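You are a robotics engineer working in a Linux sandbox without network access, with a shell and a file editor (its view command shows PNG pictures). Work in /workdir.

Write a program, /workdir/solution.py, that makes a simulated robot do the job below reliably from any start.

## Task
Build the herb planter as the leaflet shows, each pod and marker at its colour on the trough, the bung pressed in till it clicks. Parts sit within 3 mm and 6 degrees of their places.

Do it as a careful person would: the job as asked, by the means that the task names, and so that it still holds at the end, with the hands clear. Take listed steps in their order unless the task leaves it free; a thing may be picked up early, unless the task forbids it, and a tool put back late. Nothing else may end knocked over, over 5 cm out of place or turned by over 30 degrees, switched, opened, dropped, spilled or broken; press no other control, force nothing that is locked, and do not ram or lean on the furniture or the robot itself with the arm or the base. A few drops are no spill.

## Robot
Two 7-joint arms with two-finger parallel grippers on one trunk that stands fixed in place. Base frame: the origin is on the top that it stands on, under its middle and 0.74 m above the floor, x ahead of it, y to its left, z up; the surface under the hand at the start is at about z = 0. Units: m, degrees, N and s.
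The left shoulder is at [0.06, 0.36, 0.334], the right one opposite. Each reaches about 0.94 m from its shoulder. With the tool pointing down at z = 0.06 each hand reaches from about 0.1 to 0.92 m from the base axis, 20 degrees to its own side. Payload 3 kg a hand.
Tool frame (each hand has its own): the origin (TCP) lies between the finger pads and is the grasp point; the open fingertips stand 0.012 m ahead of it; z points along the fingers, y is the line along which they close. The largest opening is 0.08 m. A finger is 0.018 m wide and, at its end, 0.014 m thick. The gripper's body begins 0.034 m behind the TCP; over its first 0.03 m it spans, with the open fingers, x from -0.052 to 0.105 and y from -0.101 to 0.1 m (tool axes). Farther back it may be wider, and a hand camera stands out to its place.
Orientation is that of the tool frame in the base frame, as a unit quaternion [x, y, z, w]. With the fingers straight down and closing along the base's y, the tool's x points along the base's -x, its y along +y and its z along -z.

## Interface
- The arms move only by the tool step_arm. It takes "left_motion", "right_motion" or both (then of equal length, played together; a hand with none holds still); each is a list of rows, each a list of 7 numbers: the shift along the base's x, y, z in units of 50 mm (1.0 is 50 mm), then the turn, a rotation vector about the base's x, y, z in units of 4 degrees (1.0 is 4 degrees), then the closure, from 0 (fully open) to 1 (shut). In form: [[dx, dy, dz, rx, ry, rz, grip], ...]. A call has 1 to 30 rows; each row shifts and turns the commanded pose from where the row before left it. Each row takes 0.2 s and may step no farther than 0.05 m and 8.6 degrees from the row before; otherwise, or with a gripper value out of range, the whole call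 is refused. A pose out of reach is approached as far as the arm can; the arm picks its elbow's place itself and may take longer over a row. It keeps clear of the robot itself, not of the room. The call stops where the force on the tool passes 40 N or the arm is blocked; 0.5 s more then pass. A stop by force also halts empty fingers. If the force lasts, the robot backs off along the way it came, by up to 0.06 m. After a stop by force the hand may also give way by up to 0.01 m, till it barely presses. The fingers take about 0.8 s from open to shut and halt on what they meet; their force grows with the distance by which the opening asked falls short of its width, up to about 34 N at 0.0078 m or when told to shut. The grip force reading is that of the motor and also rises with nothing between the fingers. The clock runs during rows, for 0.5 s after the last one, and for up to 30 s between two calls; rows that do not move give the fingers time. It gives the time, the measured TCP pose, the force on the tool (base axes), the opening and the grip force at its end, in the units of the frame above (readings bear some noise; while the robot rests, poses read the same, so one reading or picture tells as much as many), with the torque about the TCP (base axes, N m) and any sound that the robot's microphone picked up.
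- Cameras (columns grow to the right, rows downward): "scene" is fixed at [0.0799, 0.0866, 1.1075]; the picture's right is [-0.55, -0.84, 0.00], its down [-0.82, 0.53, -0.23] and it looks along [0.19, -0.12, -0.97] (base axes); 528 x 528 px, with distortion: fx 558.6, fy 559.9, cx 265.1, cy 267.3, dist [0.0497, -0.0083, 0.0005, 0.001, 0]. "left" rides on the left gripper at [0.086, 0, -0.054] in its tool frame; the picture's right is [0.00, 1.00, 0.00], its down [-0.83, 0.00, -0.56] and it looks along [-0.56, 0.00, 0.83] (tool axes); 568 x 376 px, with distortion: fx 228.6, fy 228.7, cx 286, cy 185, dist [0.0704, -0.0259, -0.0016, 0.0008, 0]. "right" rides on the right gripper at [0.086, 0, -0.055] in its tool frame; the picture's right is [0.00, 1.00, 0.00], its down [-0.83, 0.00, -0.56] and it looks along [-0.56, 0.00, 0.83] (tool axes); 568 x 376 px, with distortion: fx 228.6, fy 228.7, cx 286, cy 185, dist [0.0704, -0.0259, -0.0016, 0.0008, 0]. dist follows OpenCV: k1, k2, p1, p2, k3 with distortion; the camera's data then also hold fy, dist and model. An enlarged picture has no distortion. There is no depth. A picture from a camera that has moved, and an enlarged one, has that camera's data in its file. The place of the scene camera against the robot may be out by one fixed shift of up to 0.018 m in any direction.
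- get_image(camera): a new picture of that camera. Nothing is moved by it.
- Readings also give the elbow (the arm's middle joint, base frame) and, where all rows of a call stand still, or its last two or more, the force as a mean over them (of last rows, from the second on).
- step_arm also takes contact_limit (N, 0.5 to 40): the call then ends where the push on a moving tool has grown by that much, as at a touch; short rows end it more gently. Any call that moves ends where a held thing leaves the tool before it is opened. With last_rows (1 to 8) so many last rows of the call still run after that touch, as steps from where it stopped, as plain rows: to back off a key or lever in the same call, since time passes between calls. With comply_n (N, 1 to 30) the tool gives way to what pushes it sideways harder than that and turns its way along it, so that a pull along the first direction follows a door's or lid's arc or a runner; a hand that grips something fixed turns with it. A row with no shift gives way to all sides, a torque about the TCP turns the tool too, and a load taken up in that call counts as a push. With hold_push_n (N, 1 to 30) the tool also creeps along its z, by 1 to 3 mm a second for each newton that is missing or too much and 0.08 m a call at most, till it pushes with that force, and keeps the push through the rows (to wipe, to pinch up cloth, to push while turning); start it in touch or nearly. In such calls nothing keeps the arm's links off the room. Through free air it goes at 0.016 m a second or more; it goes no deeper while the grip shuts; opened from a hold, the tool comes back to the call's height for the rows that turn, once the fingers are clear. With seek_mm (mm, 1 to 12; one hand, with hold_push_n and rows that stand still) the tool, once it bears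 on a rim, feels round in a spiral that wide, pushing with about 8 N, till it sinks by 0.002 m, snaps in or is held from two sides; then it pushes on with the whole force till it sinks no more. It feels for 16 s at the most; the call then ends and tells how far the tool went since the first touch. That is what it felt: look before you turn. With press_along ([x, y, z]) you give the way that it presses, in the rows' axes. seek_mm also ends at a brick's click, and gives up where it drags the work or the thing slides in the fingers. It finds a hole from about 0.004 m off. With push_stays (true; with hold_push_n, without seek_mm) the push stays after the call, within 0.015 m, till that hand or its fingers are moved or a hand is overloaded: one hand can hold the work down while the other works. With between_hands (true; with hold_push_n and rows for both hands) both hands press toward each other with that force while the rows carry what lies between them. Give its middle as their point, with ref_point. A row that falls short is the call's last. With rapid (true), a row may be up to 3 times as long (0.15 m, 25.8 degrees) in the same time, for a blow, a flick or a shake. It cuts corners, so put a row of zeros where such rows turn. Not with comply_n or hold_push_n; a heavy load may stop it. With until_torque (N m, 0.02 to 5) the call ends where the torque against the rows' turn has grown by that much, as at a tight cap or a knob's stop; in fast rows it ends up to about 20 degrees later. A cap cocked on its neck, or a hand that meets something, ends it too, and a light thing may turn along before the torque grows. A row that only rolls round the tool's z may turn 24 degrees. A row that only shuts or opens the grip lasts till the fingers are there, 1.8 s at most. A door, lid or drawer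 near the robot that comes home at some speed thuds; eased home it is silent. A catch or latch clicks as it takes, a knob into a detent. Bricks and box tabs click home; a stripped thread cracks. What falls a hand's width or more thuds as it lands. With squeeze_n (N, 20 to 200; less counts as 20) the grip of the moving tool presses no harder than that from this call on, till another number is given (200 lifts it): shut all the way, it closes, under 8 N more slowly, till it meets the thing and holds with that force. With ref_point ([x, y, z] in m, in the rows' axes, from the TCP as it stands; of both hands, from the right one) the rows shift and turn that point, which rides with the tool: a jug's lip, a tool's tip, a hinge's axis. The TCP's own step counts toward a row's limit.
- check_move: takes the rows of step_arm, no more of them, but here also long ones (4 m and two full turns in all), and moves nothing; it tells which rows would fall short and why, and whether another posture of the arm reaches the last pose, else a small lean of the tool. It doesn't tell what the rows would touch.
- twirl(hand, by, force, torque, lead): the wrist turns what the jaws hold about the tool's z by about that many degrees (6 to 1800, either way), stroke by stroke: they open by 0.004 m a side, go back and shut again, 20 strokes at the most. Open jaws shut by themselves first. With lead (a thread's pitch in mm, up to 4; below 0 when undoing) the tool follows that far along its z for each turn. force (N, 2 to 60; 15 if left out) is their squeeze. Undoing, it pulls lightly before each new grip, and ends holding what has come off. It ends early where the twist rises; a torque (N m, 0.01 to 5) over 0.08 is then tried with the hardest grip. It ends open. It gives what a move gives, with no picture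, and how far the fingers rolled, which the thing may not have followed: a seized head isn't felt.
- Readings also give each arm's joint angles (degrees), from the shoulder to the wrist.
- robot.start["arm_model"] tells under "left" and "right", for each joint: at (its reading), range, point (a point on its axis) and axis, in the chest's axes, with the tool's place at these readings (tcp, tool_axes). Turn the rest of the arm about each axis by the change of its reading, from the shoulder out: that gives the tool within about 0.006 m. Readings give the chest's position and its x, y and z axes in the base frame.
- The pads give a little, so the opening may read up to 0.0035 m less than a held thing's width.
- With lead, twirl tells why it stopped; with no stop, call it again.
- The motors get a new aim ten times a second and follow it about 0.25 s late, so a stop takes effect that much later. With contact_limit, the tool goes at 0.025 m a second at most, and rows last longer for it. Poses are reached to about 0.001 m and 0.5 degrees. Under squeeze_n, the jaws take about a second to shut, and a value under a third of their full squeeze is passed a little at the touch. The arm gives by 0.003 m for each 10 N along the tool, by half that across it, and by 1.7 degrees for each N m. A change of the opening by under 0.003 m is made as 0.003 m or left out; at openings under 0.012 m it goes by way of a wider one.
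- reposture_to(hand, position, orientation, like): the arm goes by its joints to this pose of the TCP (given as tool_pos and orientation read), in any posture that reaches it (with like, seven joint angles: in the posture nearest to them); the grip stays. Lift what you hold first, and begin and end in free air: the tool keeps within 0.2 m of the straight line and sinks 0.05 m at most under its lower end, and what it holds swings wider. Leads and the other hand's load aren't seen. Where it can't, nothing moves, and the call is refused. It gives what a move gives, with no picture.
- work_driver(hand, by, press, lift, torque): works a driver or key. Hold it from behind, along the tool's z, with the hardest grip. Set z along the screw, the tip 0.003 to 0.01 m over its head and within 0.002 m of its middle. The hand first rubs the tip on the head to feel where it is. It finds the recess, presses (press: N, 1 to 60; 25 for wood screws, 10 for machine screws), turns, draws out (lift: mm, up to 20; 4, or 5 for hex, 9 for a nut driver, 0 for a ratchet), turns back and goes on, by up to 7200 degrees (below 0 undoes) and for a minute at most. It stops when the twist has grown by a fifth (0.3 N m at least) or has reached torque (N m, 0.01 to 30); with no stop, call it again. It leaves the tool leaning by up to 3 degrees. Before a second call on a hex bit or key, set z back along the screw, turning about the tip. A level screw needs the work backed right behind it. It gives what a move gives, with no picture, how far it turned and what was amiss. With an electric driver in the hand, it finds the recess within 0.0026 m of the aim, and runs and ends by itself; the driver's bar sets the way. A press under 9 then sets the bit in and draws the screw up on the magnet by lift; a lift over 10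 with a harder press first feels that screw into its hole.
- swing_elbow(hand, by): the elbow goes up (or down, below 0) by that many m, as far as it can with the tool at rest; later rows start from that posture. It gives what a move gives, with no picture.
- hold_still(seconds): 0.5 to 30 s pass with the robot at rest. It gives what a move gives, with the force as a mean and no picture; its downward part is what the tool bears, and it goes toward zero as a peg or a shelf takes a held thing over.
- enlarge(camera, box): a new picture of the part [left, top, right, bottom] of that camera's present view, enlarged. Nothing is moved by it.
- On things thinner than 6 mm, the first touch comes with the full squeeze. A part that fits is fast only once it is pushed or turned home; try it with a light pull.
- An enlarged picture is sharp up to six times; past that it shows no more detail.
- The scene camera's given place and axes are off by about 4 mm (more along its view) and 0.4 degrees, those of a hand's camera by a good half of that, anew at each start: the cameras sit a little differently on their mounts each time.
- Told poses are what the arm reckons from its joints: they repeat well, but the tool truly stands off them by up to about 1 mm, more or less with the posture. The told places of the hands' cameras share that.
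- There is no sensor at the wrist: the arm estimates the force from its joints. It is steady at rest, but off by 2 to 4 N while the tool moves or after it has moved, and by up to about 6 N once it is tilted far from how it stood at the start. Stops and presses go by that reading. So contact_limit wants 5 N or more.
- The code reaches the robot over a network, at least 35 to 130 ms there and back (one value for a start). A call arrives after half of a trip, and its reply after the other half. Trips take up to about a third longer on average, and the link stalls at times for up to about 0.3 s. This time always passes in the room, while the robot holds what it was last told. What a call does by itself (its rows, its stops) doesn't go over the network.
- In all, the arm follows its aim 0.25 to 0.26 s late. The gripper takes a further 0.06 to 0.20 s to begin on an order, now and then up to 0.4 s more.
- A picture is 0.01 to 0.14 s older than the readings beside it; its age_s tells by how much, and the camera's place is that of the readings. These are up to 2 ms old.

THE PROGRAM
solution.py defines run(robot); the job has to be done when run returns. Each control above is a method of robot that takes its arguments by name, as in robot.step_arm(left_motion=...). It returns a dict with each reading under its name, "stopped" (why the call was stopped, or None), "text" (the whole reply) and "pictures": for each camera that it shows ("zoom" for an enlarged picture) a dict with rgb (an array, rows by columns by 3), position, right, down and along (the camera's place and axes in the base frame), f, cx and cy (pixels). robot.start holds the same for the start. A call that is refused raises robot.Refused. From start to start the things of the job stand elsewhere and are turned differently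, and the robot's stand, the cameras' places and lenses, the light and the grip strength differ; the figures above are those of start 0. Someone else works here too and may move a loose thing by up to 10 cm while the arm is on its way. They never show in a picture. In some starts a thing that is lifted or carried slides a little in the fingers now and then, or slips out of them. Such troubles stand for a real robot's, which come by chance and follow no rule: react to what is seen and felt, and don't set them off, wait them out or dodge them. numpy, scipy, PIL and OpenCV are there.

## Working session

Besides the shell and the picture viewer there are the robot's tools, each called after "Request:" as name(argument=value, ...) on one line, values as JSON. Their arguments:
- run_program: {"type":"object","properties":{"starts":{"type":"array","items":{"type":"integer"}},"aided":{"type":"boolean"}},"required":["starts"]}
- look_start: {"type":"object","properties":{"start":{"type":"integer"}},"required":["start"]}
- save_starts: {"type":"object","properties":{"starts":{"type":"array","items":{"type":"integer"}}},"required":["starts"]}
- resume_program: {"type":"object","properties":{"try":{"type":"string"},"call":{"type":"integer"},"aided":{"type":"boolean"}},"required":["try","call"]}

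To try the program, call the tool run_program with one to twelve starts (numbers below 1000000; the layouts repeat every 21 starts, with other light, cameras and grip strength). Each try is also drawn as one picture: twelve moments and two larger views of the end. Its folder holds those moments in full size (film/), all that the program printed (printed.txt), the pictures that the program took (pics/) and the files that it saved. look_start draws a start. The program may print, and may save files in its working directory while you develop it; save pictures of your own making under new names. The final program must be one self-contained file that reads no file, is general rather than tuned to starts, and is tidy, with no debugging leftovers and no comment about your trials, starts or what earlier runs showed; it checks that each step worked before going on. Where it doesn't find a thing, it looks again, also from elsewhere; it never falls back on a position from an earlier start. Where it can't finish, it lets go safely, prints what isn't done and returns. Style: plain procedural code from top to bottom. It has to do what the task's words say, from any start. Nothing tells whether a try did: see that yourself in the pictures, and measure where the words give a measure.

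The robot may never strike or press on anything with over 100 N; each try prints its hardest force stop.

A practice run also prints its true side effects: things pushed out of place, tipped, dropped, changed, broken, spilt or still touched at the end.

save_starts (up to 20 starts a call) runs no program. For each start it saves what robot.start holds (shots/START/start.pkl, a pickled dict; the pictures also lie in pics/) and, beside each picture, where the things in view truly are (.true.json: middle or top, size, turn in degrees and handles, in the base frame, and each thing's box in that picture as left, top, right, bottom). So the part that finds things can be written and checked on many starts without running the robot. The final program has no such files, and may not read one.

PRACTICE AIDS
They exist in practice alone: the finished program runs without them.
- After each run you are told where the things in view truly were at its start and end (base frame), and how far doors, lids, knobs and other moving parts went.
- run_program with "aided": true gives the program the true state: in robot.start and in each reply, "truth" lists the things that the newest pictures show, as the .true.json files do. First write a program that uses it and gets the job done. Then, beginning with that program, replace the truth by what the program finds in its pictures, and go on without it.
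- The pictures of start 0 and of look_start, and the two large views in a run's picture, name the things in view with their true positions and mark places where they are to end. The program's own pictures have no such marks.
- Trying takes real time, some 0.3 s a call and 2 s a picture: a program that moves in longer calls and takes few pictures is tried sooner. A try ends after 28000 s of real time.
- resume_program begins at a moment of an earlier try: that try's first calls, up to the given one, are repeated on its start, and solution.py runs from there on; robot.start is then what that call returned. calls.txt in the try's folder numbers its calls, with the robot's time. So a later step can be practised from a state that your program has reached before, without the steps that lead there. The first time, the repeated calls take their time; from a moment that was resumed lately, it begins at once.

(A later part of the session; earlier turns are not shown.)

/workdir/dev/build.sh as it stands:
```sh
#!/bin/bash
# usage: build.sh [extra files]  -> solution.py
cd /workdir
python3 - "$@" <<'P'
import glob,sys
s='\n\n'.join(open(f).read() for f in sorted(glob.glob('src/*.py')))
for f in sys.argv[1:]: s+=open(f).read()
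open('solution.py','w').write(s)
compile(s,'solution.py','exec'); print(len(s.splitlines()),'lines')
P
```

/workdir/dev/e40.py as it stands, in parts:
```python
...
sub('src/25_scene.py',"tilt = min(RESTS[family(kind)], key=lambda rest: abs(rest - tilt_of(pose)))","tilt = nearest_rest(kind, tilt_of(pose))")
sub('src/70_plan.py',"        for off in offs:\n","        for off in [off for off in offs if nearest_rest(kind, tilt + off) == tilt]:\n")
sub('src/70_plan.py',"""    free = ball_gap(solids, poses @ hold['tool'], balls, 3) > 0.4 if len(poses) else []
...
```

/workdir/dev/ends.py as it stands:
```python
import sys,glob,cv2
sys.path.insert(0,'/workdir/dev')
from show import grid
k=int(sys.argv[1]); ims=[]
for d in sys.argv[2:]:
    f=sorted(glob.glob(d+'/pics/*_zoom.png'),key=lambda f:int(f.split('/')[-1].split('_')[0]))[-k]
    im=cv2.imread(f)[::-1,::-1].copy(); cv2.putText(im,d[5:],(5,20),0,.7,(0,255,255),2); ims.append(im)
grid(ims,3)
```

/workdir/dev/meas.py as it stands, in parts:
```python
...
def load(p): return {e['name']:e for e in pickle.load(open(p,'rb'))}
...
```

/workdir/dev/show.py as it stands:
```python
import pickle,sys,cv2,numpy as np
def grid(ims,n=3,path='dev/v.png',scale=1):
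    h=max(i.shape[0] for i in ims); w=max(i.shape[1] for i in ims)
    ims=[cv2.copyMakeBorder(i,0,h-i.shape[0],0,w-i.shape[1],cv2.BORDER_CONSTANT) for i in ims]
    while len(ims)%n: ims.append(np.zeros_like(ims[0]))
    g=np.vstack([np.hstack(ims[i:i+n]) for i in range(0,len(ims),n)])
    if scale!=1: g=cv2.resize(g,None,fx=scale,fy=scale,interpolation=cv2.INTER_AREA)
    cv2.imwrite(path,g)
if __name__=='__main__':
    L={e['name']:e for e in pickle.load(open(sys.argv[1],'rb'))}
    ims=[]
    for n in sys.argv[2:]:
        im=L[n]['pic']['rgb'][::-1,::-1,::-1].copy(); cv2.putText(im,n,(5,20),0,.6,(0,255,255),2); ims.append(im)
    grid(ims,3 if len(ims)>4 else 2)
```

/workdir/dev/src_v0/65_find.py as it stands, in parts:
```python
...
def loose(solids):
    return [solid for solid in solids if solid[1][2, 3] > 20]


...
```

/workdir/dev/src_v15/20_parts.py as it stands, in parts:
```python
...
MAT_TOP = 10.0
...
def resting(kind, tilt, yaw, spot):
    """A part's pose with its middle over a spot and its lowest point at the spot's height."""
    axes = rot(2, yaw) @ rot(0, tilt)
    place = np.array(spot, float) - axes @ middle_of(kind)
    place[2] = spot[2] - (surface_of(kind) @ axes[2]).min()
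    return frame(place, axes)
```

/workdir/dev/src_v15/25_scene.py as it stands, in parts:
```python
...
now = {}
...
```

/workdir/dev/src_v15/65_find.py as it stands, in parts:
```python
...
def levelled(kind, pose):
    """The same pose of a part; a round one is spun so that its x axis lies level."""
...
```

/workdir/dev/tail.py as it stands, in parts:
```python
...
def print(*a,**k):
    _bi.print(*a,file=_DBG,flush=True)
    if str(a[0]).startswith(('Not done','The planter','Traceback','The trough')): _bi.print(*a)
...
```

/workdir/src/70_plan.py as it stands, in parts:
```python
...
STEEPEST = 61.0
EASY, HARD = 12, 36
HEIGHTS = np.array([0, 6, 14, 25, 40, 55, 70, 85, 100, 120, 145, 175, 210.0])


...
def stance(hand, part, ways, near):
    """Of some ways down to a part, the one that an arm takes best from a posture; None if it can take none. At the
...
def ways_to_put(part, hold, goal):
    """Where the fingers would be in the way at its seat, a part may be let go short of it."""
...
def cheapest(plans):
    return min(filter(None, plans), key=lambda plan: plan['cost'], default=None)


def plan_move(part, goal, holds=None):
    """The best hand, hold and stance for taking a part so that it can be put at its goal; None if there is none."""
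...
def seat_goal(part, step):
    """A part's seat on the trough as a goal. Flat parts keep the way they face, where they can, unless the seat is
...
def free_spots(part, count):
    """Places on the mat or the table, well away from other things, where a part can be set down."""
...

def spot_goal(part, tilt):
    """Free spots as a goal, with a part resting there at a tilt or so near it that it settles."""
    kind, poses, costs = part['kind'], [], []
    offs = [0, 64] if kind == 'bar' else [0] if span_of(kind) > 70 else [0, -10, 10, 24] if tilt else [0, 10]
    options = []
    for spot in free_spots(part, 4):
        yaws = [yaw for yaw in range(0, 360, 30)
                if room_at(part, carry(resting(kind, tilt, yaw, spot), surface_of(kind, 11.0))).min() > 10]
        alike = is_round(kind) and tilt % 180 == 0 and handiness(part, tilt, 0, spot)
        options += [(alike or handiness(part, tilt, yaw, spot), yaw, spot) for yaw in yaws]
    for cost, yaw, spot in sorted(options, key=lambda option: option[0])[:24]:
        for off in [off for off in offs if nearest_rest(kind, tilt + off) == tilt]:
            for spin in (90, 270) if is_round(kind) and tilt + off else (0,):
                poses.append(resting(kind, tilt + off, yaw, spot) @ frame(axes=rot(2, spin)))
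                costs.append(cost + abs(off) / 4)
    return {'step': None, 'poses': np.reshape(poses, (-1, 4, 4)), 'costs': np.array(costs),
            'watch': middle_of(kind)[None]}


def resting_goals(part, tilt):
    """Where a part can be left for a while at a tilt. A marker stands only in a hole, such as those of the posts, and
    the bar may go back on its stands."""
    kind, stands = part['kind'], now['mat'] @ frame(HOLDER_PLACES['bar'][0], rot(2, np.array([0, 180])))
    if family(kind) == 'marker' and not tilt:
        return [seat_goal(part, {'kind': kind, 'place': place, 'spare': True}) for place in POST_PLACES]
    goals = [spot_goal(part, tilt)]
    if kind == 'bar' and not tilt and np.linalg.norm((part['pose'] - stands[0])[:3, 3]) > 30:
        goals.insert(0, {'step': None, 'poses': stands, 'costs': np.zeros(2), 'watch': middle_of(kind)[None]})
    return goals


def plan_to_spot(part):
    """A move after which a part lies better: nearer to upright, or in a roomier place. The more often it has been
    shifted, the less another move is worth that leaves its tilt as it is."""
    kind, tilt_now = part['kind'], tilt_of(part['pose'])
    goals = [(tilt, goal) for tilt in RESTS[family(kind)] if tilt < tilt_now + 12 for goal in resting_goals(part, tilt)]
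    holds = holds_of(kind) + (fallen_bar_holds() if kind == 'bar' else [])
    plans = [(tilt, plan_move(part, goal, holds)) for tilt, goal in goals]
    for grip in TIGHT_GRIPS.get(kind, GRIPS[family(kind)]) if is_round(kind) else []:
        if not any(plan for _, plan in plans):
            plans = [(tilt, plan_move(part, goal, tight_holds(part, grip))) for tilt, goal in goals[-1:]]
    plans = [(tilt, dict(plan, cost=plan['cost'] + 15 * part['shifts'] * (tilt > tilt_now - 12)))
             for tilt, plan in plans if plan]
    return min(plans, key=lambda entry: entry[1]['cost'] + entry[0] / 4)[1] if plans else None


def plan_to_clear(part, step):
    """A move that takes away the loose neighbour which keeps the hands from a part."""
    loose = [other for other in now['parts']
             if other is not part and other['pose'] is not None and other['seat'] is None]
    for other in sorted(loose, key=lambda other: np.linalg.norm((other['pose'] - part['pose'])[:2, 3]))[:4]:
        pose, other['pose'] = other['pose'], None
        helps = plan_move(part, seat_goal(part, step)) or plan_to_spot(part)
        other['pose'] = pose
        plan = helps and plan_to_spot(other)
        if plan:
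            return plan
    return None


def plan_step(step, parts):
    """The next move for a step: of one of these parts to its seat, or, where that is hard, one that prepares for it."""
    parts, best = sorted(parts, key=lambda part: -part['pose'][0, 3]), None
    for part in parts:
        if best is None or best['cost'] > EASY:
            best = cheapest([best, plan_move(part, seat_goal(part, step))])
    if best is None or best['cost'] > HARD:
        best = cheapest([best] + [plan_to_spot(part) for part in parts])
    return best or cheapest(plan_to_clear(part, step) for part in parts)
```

View /workdir/runs/094_start258/film.png

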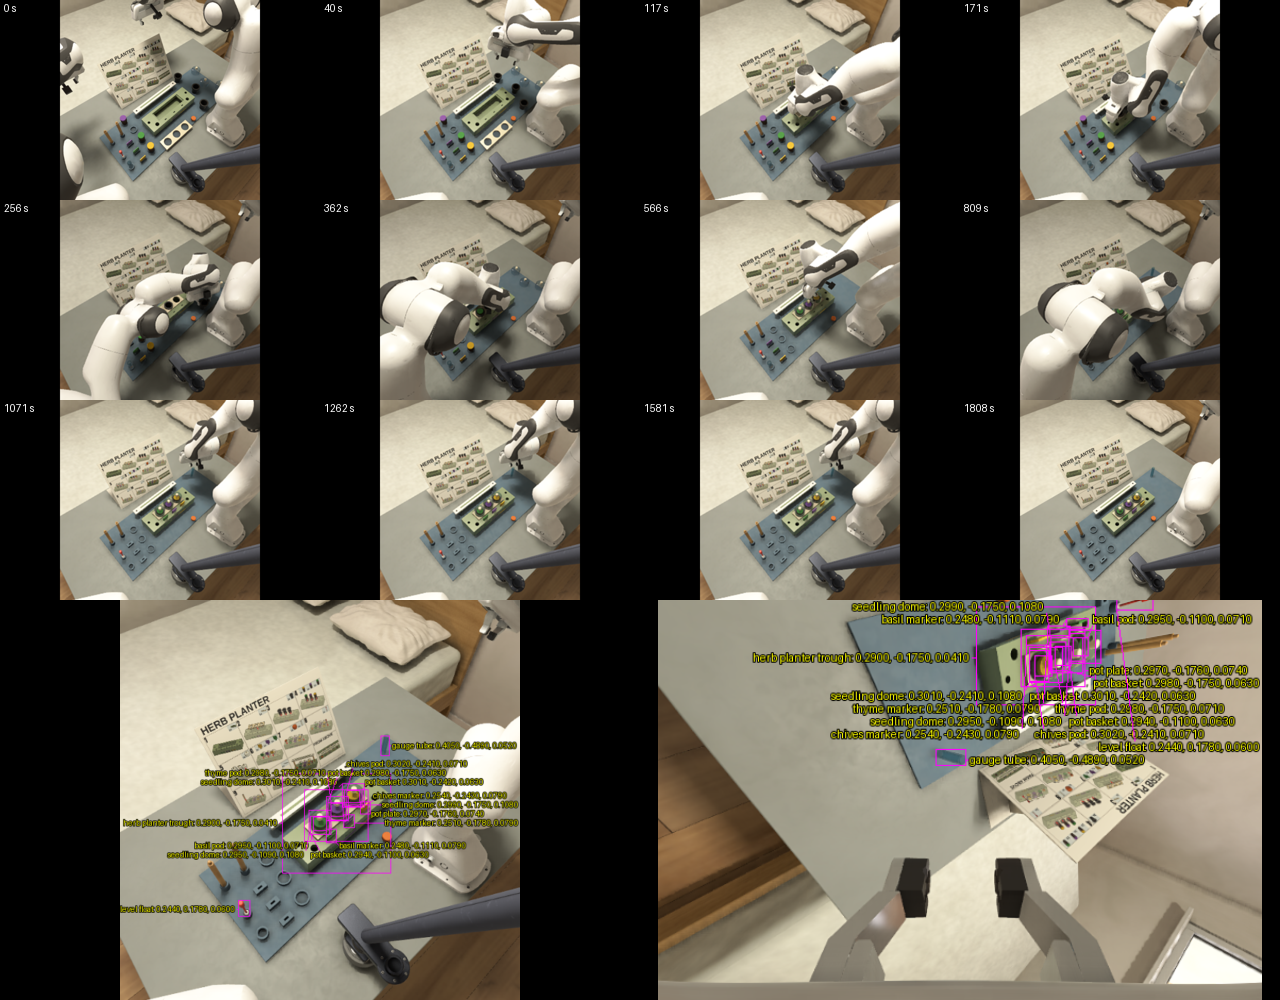

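View /workdir/dev/v.png

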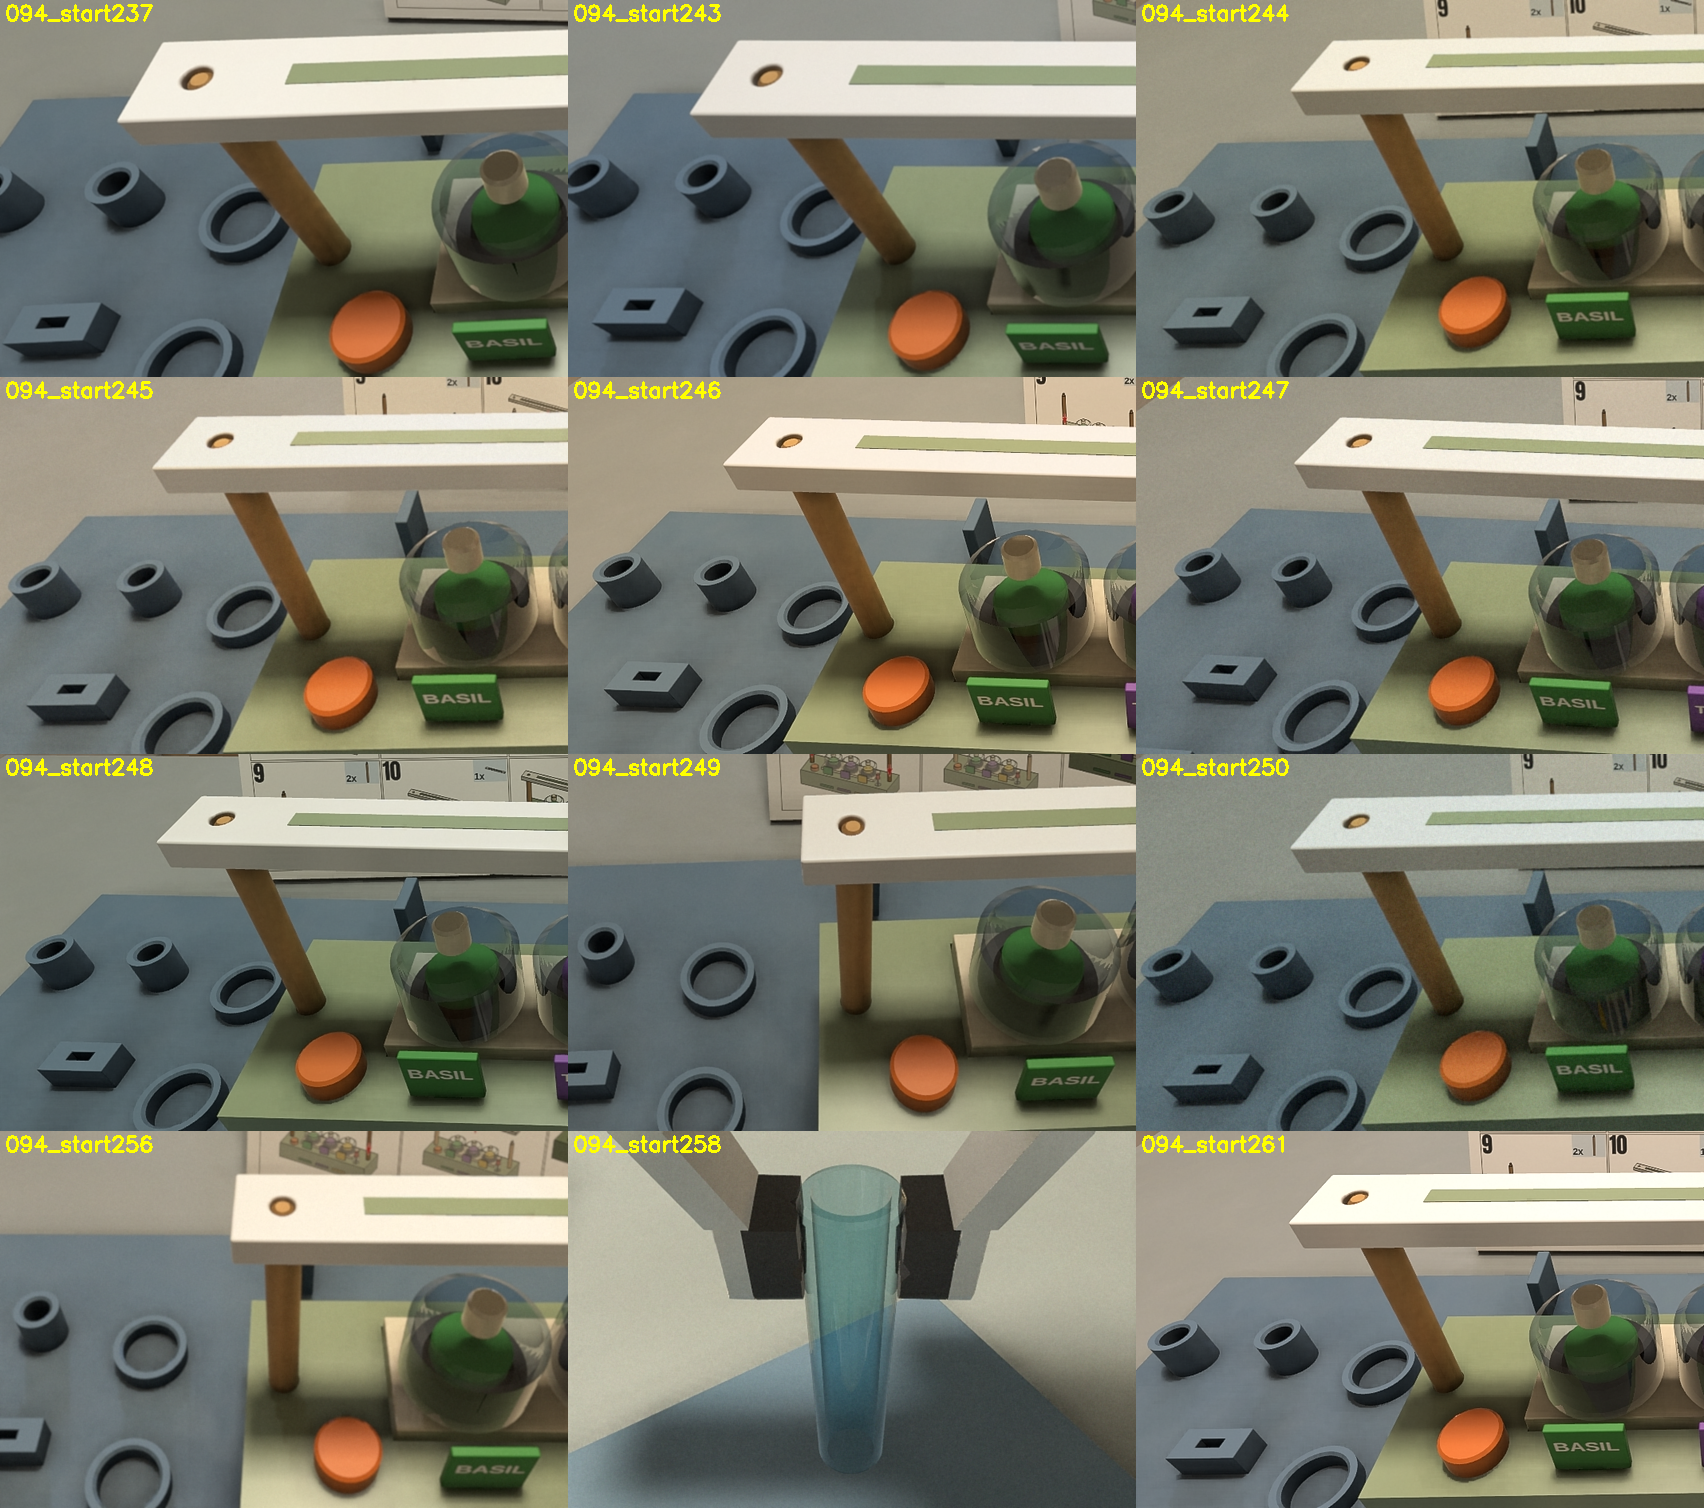

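```bash
cd /workdir && export OMP_NUM_THREADS=1 OPENBLAS_NUM_THREADS=1 && python3 - <<'P'
def sub(f,a,b):
    s=open(f).read(); assert s.count(a)==1,(f,a); open(f,'w').write(s.replace(a,b))
f='src/70_plan.py'
sub(f,"EASY, HARD = 12, 36\n","EASY, HARD = 12, 36\nFEW_SPOTS, MANY_SPOTS = 4, 14\n")
sub(f,"def spot_goal(part, tilt):","def spot_goal(part, tilt, count):")
sub(f,"for spot in free_spots(part, 4):","for spot in free_spots(part, count):")
sub(f,"option[0])[:24]:","option[0])[:6 * count]:")
sub(f,"def resting_goals(part, tilt):","def resting_goals(part, tilt, count=FEW_SPOTS):")
sub(f,"goals = [spot_goal(part, tilt)]","goals = [spot_goal(part, tilt, count)]")
sub(f,"def plan_to_spot(part):","def plan_to_spot(part, count=FEW_SPOTS):")
sub(f,"if tilt < tilt_now + 12 for goal in resting_goals(part, tilt)]","if tilt < tilt_now + 12\n             for goal in resting_goals(part, tilt, count)]")
sub(f,'''keeps the hands from a part."""''','''keeps the hands from a part. Those that have been shifted more
    than once come last."""''')
sub(f,'''    for other in sorted(loose, key=lambda other: np.linalg.norm((other['pose'] - part['pose'])[:2, 3]))[:4]:
''','''    loose.sort(key=lambda other: (other['shifts'] > 1, np.linalg.norm((other['pose'] - part['pose'])[:2, 3])))
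    for other in loose[:4]:
''')
sub(f,"    return best or cheapest(plan_to_clear","    best = best or cheapest(plan_to_spot(part, MANY_SPOTS) for part in parts)\n    return best or cheapest(plan_to_clear")
P
grep -n "spot_goal(\|resting_goals(\|plan_to_spot(" src/*.py | cut -c1-150
cat > dev/spots.py <<'P'
exec(open('dev/lib.py').read())
L=pickle.load(open('runs/093_start237/log.pkl','rb'))
step,raw,hs=[s for s in L['saves'] if s[0]['kind']=='bung'][0]
now.clear(); now.update(pickle.loads(raw))
part=[p for p in now['parts'] if p['kind']=='bung'][0]; tube=[p for p in now['parts'] if p['kind']=='tube'][0]
if sys.argv[1]=='258': tube['pose'][:2,3]=405,-489
for n in (4,14): print(n,np.unique(spot_goal(part,0,n)['poses'][:,:2,3].round(-1),axis=0).tolist(),flush=True)
for n in (14,4):
    t=time.process_time(); plan=plan_to_spot(part,n)
    c=plan and stance(plan['hand'],part,ways_to_put(part,plan['hold'],plan['goal']),plan['joints'])
    print(sys.argv[1],n,plan and (plan['hand'],round(plan['cost']),c['pose'][:3,3].round()),'%.0fs'%(time.process_time()-t),flush=True)
    if plan:
        old=part['pose']; part['pose']=levelled('bung',resting('bung',0,0,np.append(c['pose'][:2,3],MAT_TOP))); p2=plan_move(part,seat_goal(part,step)); part['pose']=old
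        print('  then',p2 and (p2['hand'],round(p2['cost'])),flush=True)
P
(timeout 55 python3 dev/spots.py 237 > /tmp/a.txt 2>&1 &) ; timeout 55 python3 dev/spots.py 258 > /tmp/b.txt 2>&1; sleep 1; cat /tmp/a.txt /tmp/b.txt; tail -1 runs/093_start237/debug.txt
```

```text
src/70_plan.py:246:def spot_goal(part, tilt, count):
src/70_plan.py:265:def resting_goals(part, tilt, count=FEW_SPOTS):
src/70_plan.py:271:    goals = [spot_goal(part, tilt, count)]
src/70_plan.py:277:def plan_to_spot(part, count=FEW_SPOTS):
src/70_plan.py:282:             for goal in resting_goals(part, tilt, count)]
src/70_plan.py:301:        helps = plan_move(part, seat_goal(part, step)) or plan_to_spot(part)
src/70_plan.py:303:        plan = helps and plan_to_spot(other)
src/70_plan.py:316:        best = cheapest([best] + [plan_to_spot(part) for part in parts])
src/70_plan.py:317:    best = best or cheapest(plan_to_spot(part, MANY_SPOTS) for part in parts)
src/80_handle.py:297:        for goal in resting_goals(part, tilt) if now['held'][hand] else []:
src/90_run.py:57:        plan = plan_to_spot(bar)
4 [[220.0, -460.0], [230.0, -460.0], [430.0, -510.0]]
14 [[180.0, -100.0], [190.0, -180.0], [190.0, -100.0], [220.0, -460.0], [230.0, -460.0], [280.0, -420.0], [350.0, -520.0], [350.0, -510.0], [420.0, -410.0], [430.0, -510.0]]
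237 14 ('left', 65, array([ 422., -410.,   11.])) 8s
  then ('right', 9)
4 [[230.0, -520.0], [310.0, -520.0], [310.0, -510.0]]
14 [[180.0, -100.0], [190.0, -180.0], [190.0, -100.0], [230.0, -520.0], [260.0, -460.0], [260.0, -380.0], [270.0, -460.0], [310.0, -520.0], [310.0, -510.0], [420.0, -410.0]]
258 14 ('left', 67, array([ 422., -410.,   11.])) 10s
  then ('right', 9)
cpu 412
```

```bash
cd /workdir && dev/build.sh && python3 dev/lint.py | cut -c1-100; cp solution.py dev/final_v16.py; md5sum solution.py
```

```text
2565 lines
unused function run
['s pose with its middle over a spot and its lowest point at the spot', 'joint angles', 'orientation
over120 0 over130 0 (120, 2354)
8d1055e2a1798519f2f308bf1deb0bfb  solution.py
```

Request:
run_program(starts=[258,279])

```text
start 258: the program ran to its end; ended at 1197 s after 607 calls; force stops 0; side effects: none; picture: runs/095_start258/film.png
truly, at the start (base frame, m): herb planter trough middle [0.289, -0.176, 0.041], turned -87.0 degrees; pot plate middle [0.157, -0.114, 0.018], turned -88.0 degrees; pot basket middle [0.186, -0.359, 0.038], turned 76.0 degrees; seedling dome middle [0.22, -0.564, 0.037], turned -2.0 degrees; basil pod middle [0.26, 0.048, 0.042], turned -87.0 degrees; basil marker middle [0.222, 0.111, 0.034], turned -87.0 degrees; pot basket middle [0.3, -0.41, 0.038], turned -87.0 degrees; seedling dome middle [0.305, -0.505, 0.037], turned -87.0 degrees; thyme pod middle [0.405, 0.064, 0.042], turned -14.0 degrees; thyme marker middle [0.277, 0.114, 0.034], turned -87.0 degrees; pot basket middle [0.439, -0.386, 0.038], turned -69.0 degrees; seedling dome middle [0.413, -0.538, 0.037], turned -24.0 degrees; chives pod middle [0.185, 0.044, 0.042], turned -87.0 degrees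; chives marker middle [0.167, 0.109, 0.034], turned -87.0 degrees; gauge tube middle [0.179, 0.174, 0.052], turned -87.0 degrees; level float middle [0.244, 0.178, 0.06], turned -87.0 degrees
truly, at the end (base frame, m): herb planter trough middle [0.29, -0.175, 0.041], turned -87.0 degrees; pot plate middle [0.298, -0.175, 0.074], turned 93.0 degrees; pot basket middle [0.301, -0.241, 0.063], turned 159.0 degrees; seedling dome middle [0.298, -0.175, 0.108], turned 70.0 degrees; basil pod middle [0.295, -0.109, 0.071], turned -77.0 degrees; basil marker middle [0.247, -0.112, 0.079], turned -87.0 degrees; pot basket middle [0.298, -0.176, 0.063], turned -75.0 degrees; seedling dome middle [0.301, -0.241, 0.108], turned -25.0 degrees; thyme pod middle [0.297, -0.175, 0.071], turned -89.0 degrees; thyme marker middle [0.251, -0.177, 0.079], turned -87.0 degrees; pot basket middle [0.295, -0.11, 0.063], turned -18.0 degrees; seedling dome middle [0.295, -0.11, 0.108], turned 73.0 degrees; chives pod middle [0.3, -0.241, 0.071], turned -131.0 degrees; chives marker middle [0.254, -0.243, 0.079], turned -87.0 degrees; gauge tube middle [0.265, -0.298, 0.06], turned 114.0 degrees; level float middle [0.265, -0.298, 0.068], turned -37.0 degrees
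The planter is built.

start 279: the program ran to its end; ended at 1189 s after 606 calls; force stops 0; side effects: none; picture: runs/095_start279/film.png
truly, at the start (base frame, m): herb planter trough middle [0.289, -0.176, 0.041], turned -87.0 degrees; pot plate middle [0.157, -0.114, 0.018], turned -88.0 degrees; pot basket middle [0.186, -0.359, 0.038], turned 76.0 degrees; seedling dome middle [0.22, -0.564, 0.037], turned -2.0 degrees; basil pod middle [0.26, 0.048, 0.042], turned -87.0 degrees; basil marker middle [0.222, 0.111, 0.034], turned -87.0 degrees; pot basket middle [0.3, -0.41, 0.038], turned -87.0 degrees; seedling dome middle [0.305, -0.505, 0.037], turned -87.0 degrees; thyme pod middle [0.405, 0.064, 0.042], turned -14.0 degrees; thyme marker middle [0.277, 0.114, 0.034], turned -87.0 degrees; pot basket middle [0.439, -0.386, 0.038], turned -69.0 degrees; seedling dome middle [0.413, -0.538, 0.037], turned -24.0 degrees; chives pod middle [0.185, 0.044, 0.042], turned -87.0 degrees; chives marker middle [0.167, 0.109, 0.034], turned -87.0 degrees; gauge tube middle [0.179, 0.174, 0.052], turned -87.0 degrees; level float middle [0.244, 0.178, 0.06], turned -87.0 degrees
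truly, at the end (base frame, m): herb planter trough middle [0.29, -0.176, 0.041], turned -87.0 degrees; pot plate middle [0.298, -0.176, 0.074], turned -87.0 degrees; pot basket middle [0.301, -0.242, 0.063], turned 153.0 degrees; seedling dome middle [0.297, -0.176, 0.108], turned -102.0 degrees; basil pod middle [0.294, -0.109, 0.071], turned -113.0 degrees; basil marker middle [0.247, -0.112, 0.079], turned 93.0 degrees; pot basket middle [0.298, -0.176, 0.063], turned -68.0 degrees; seedling dome middle [0.302, -0.241, 0.108], turned -46.0 degrees; thyme pod middle [0.297, -0.175, 0.071], turned -71.0 degrees; thyme marker middle [0.251, -0.178, 0.079], turned -87.0 degrees; pot basket middle [0.295, -0.11, 0.063], turned -27.0 degrees; seedling dome middle [0.295, -0.11, 0.108], turned 61.0 degrees; chives pod middle [0.302, -0.241, 0.071], turned -53.0 degrees; chives marker middle [0.254, -0.244, 0.079], turned 93.0 degrees; gauge tube middle [0.266, -0.298, 0.06], turned 104.0 degrees; level float middle [0.266, -0.298, 0.068], turned -37.0 degrees
The planter is built.
```

```bash
cd /workdir && cmp solution.py runs/095_start279/solution.py && echo same && python3 dev/ends.py 1 runs/095_* && python3 -c "
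import cv2,numpy as np
a=cv2.imread('dev/v.png'); b=np.hstack([cv2.resize(cv2.imread(f'runs/095_start{s}/film.png')[400:600,1020:1220],(568,568),interpolation=cv2.INTER_CUBIC) for s in (258,279)])
cv2.imwrite('dev/v.png',np.vstack([a[:,:1136],b]))"; grep -n -E "open\(|pickle|truth|imread" solution.py
```

```text
same
```

View /workdir/dev/v.png

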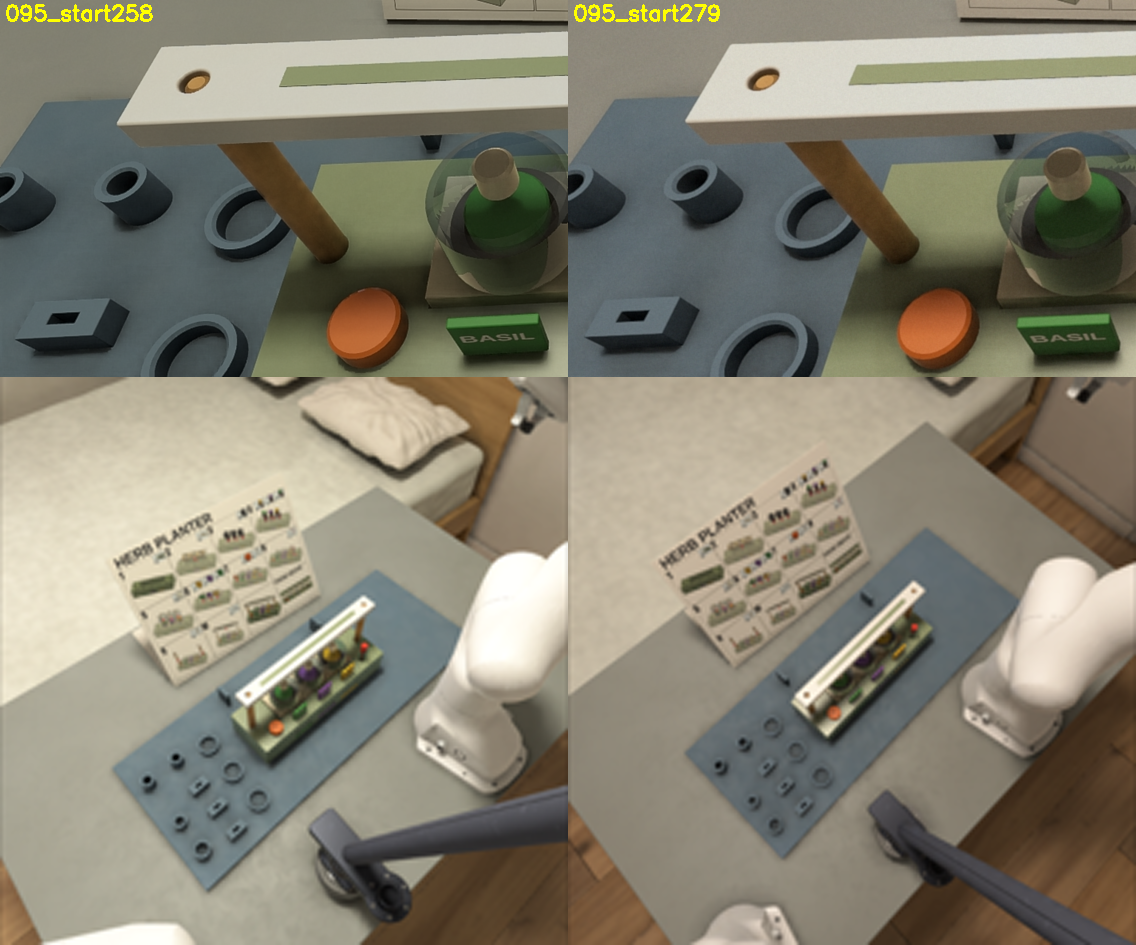

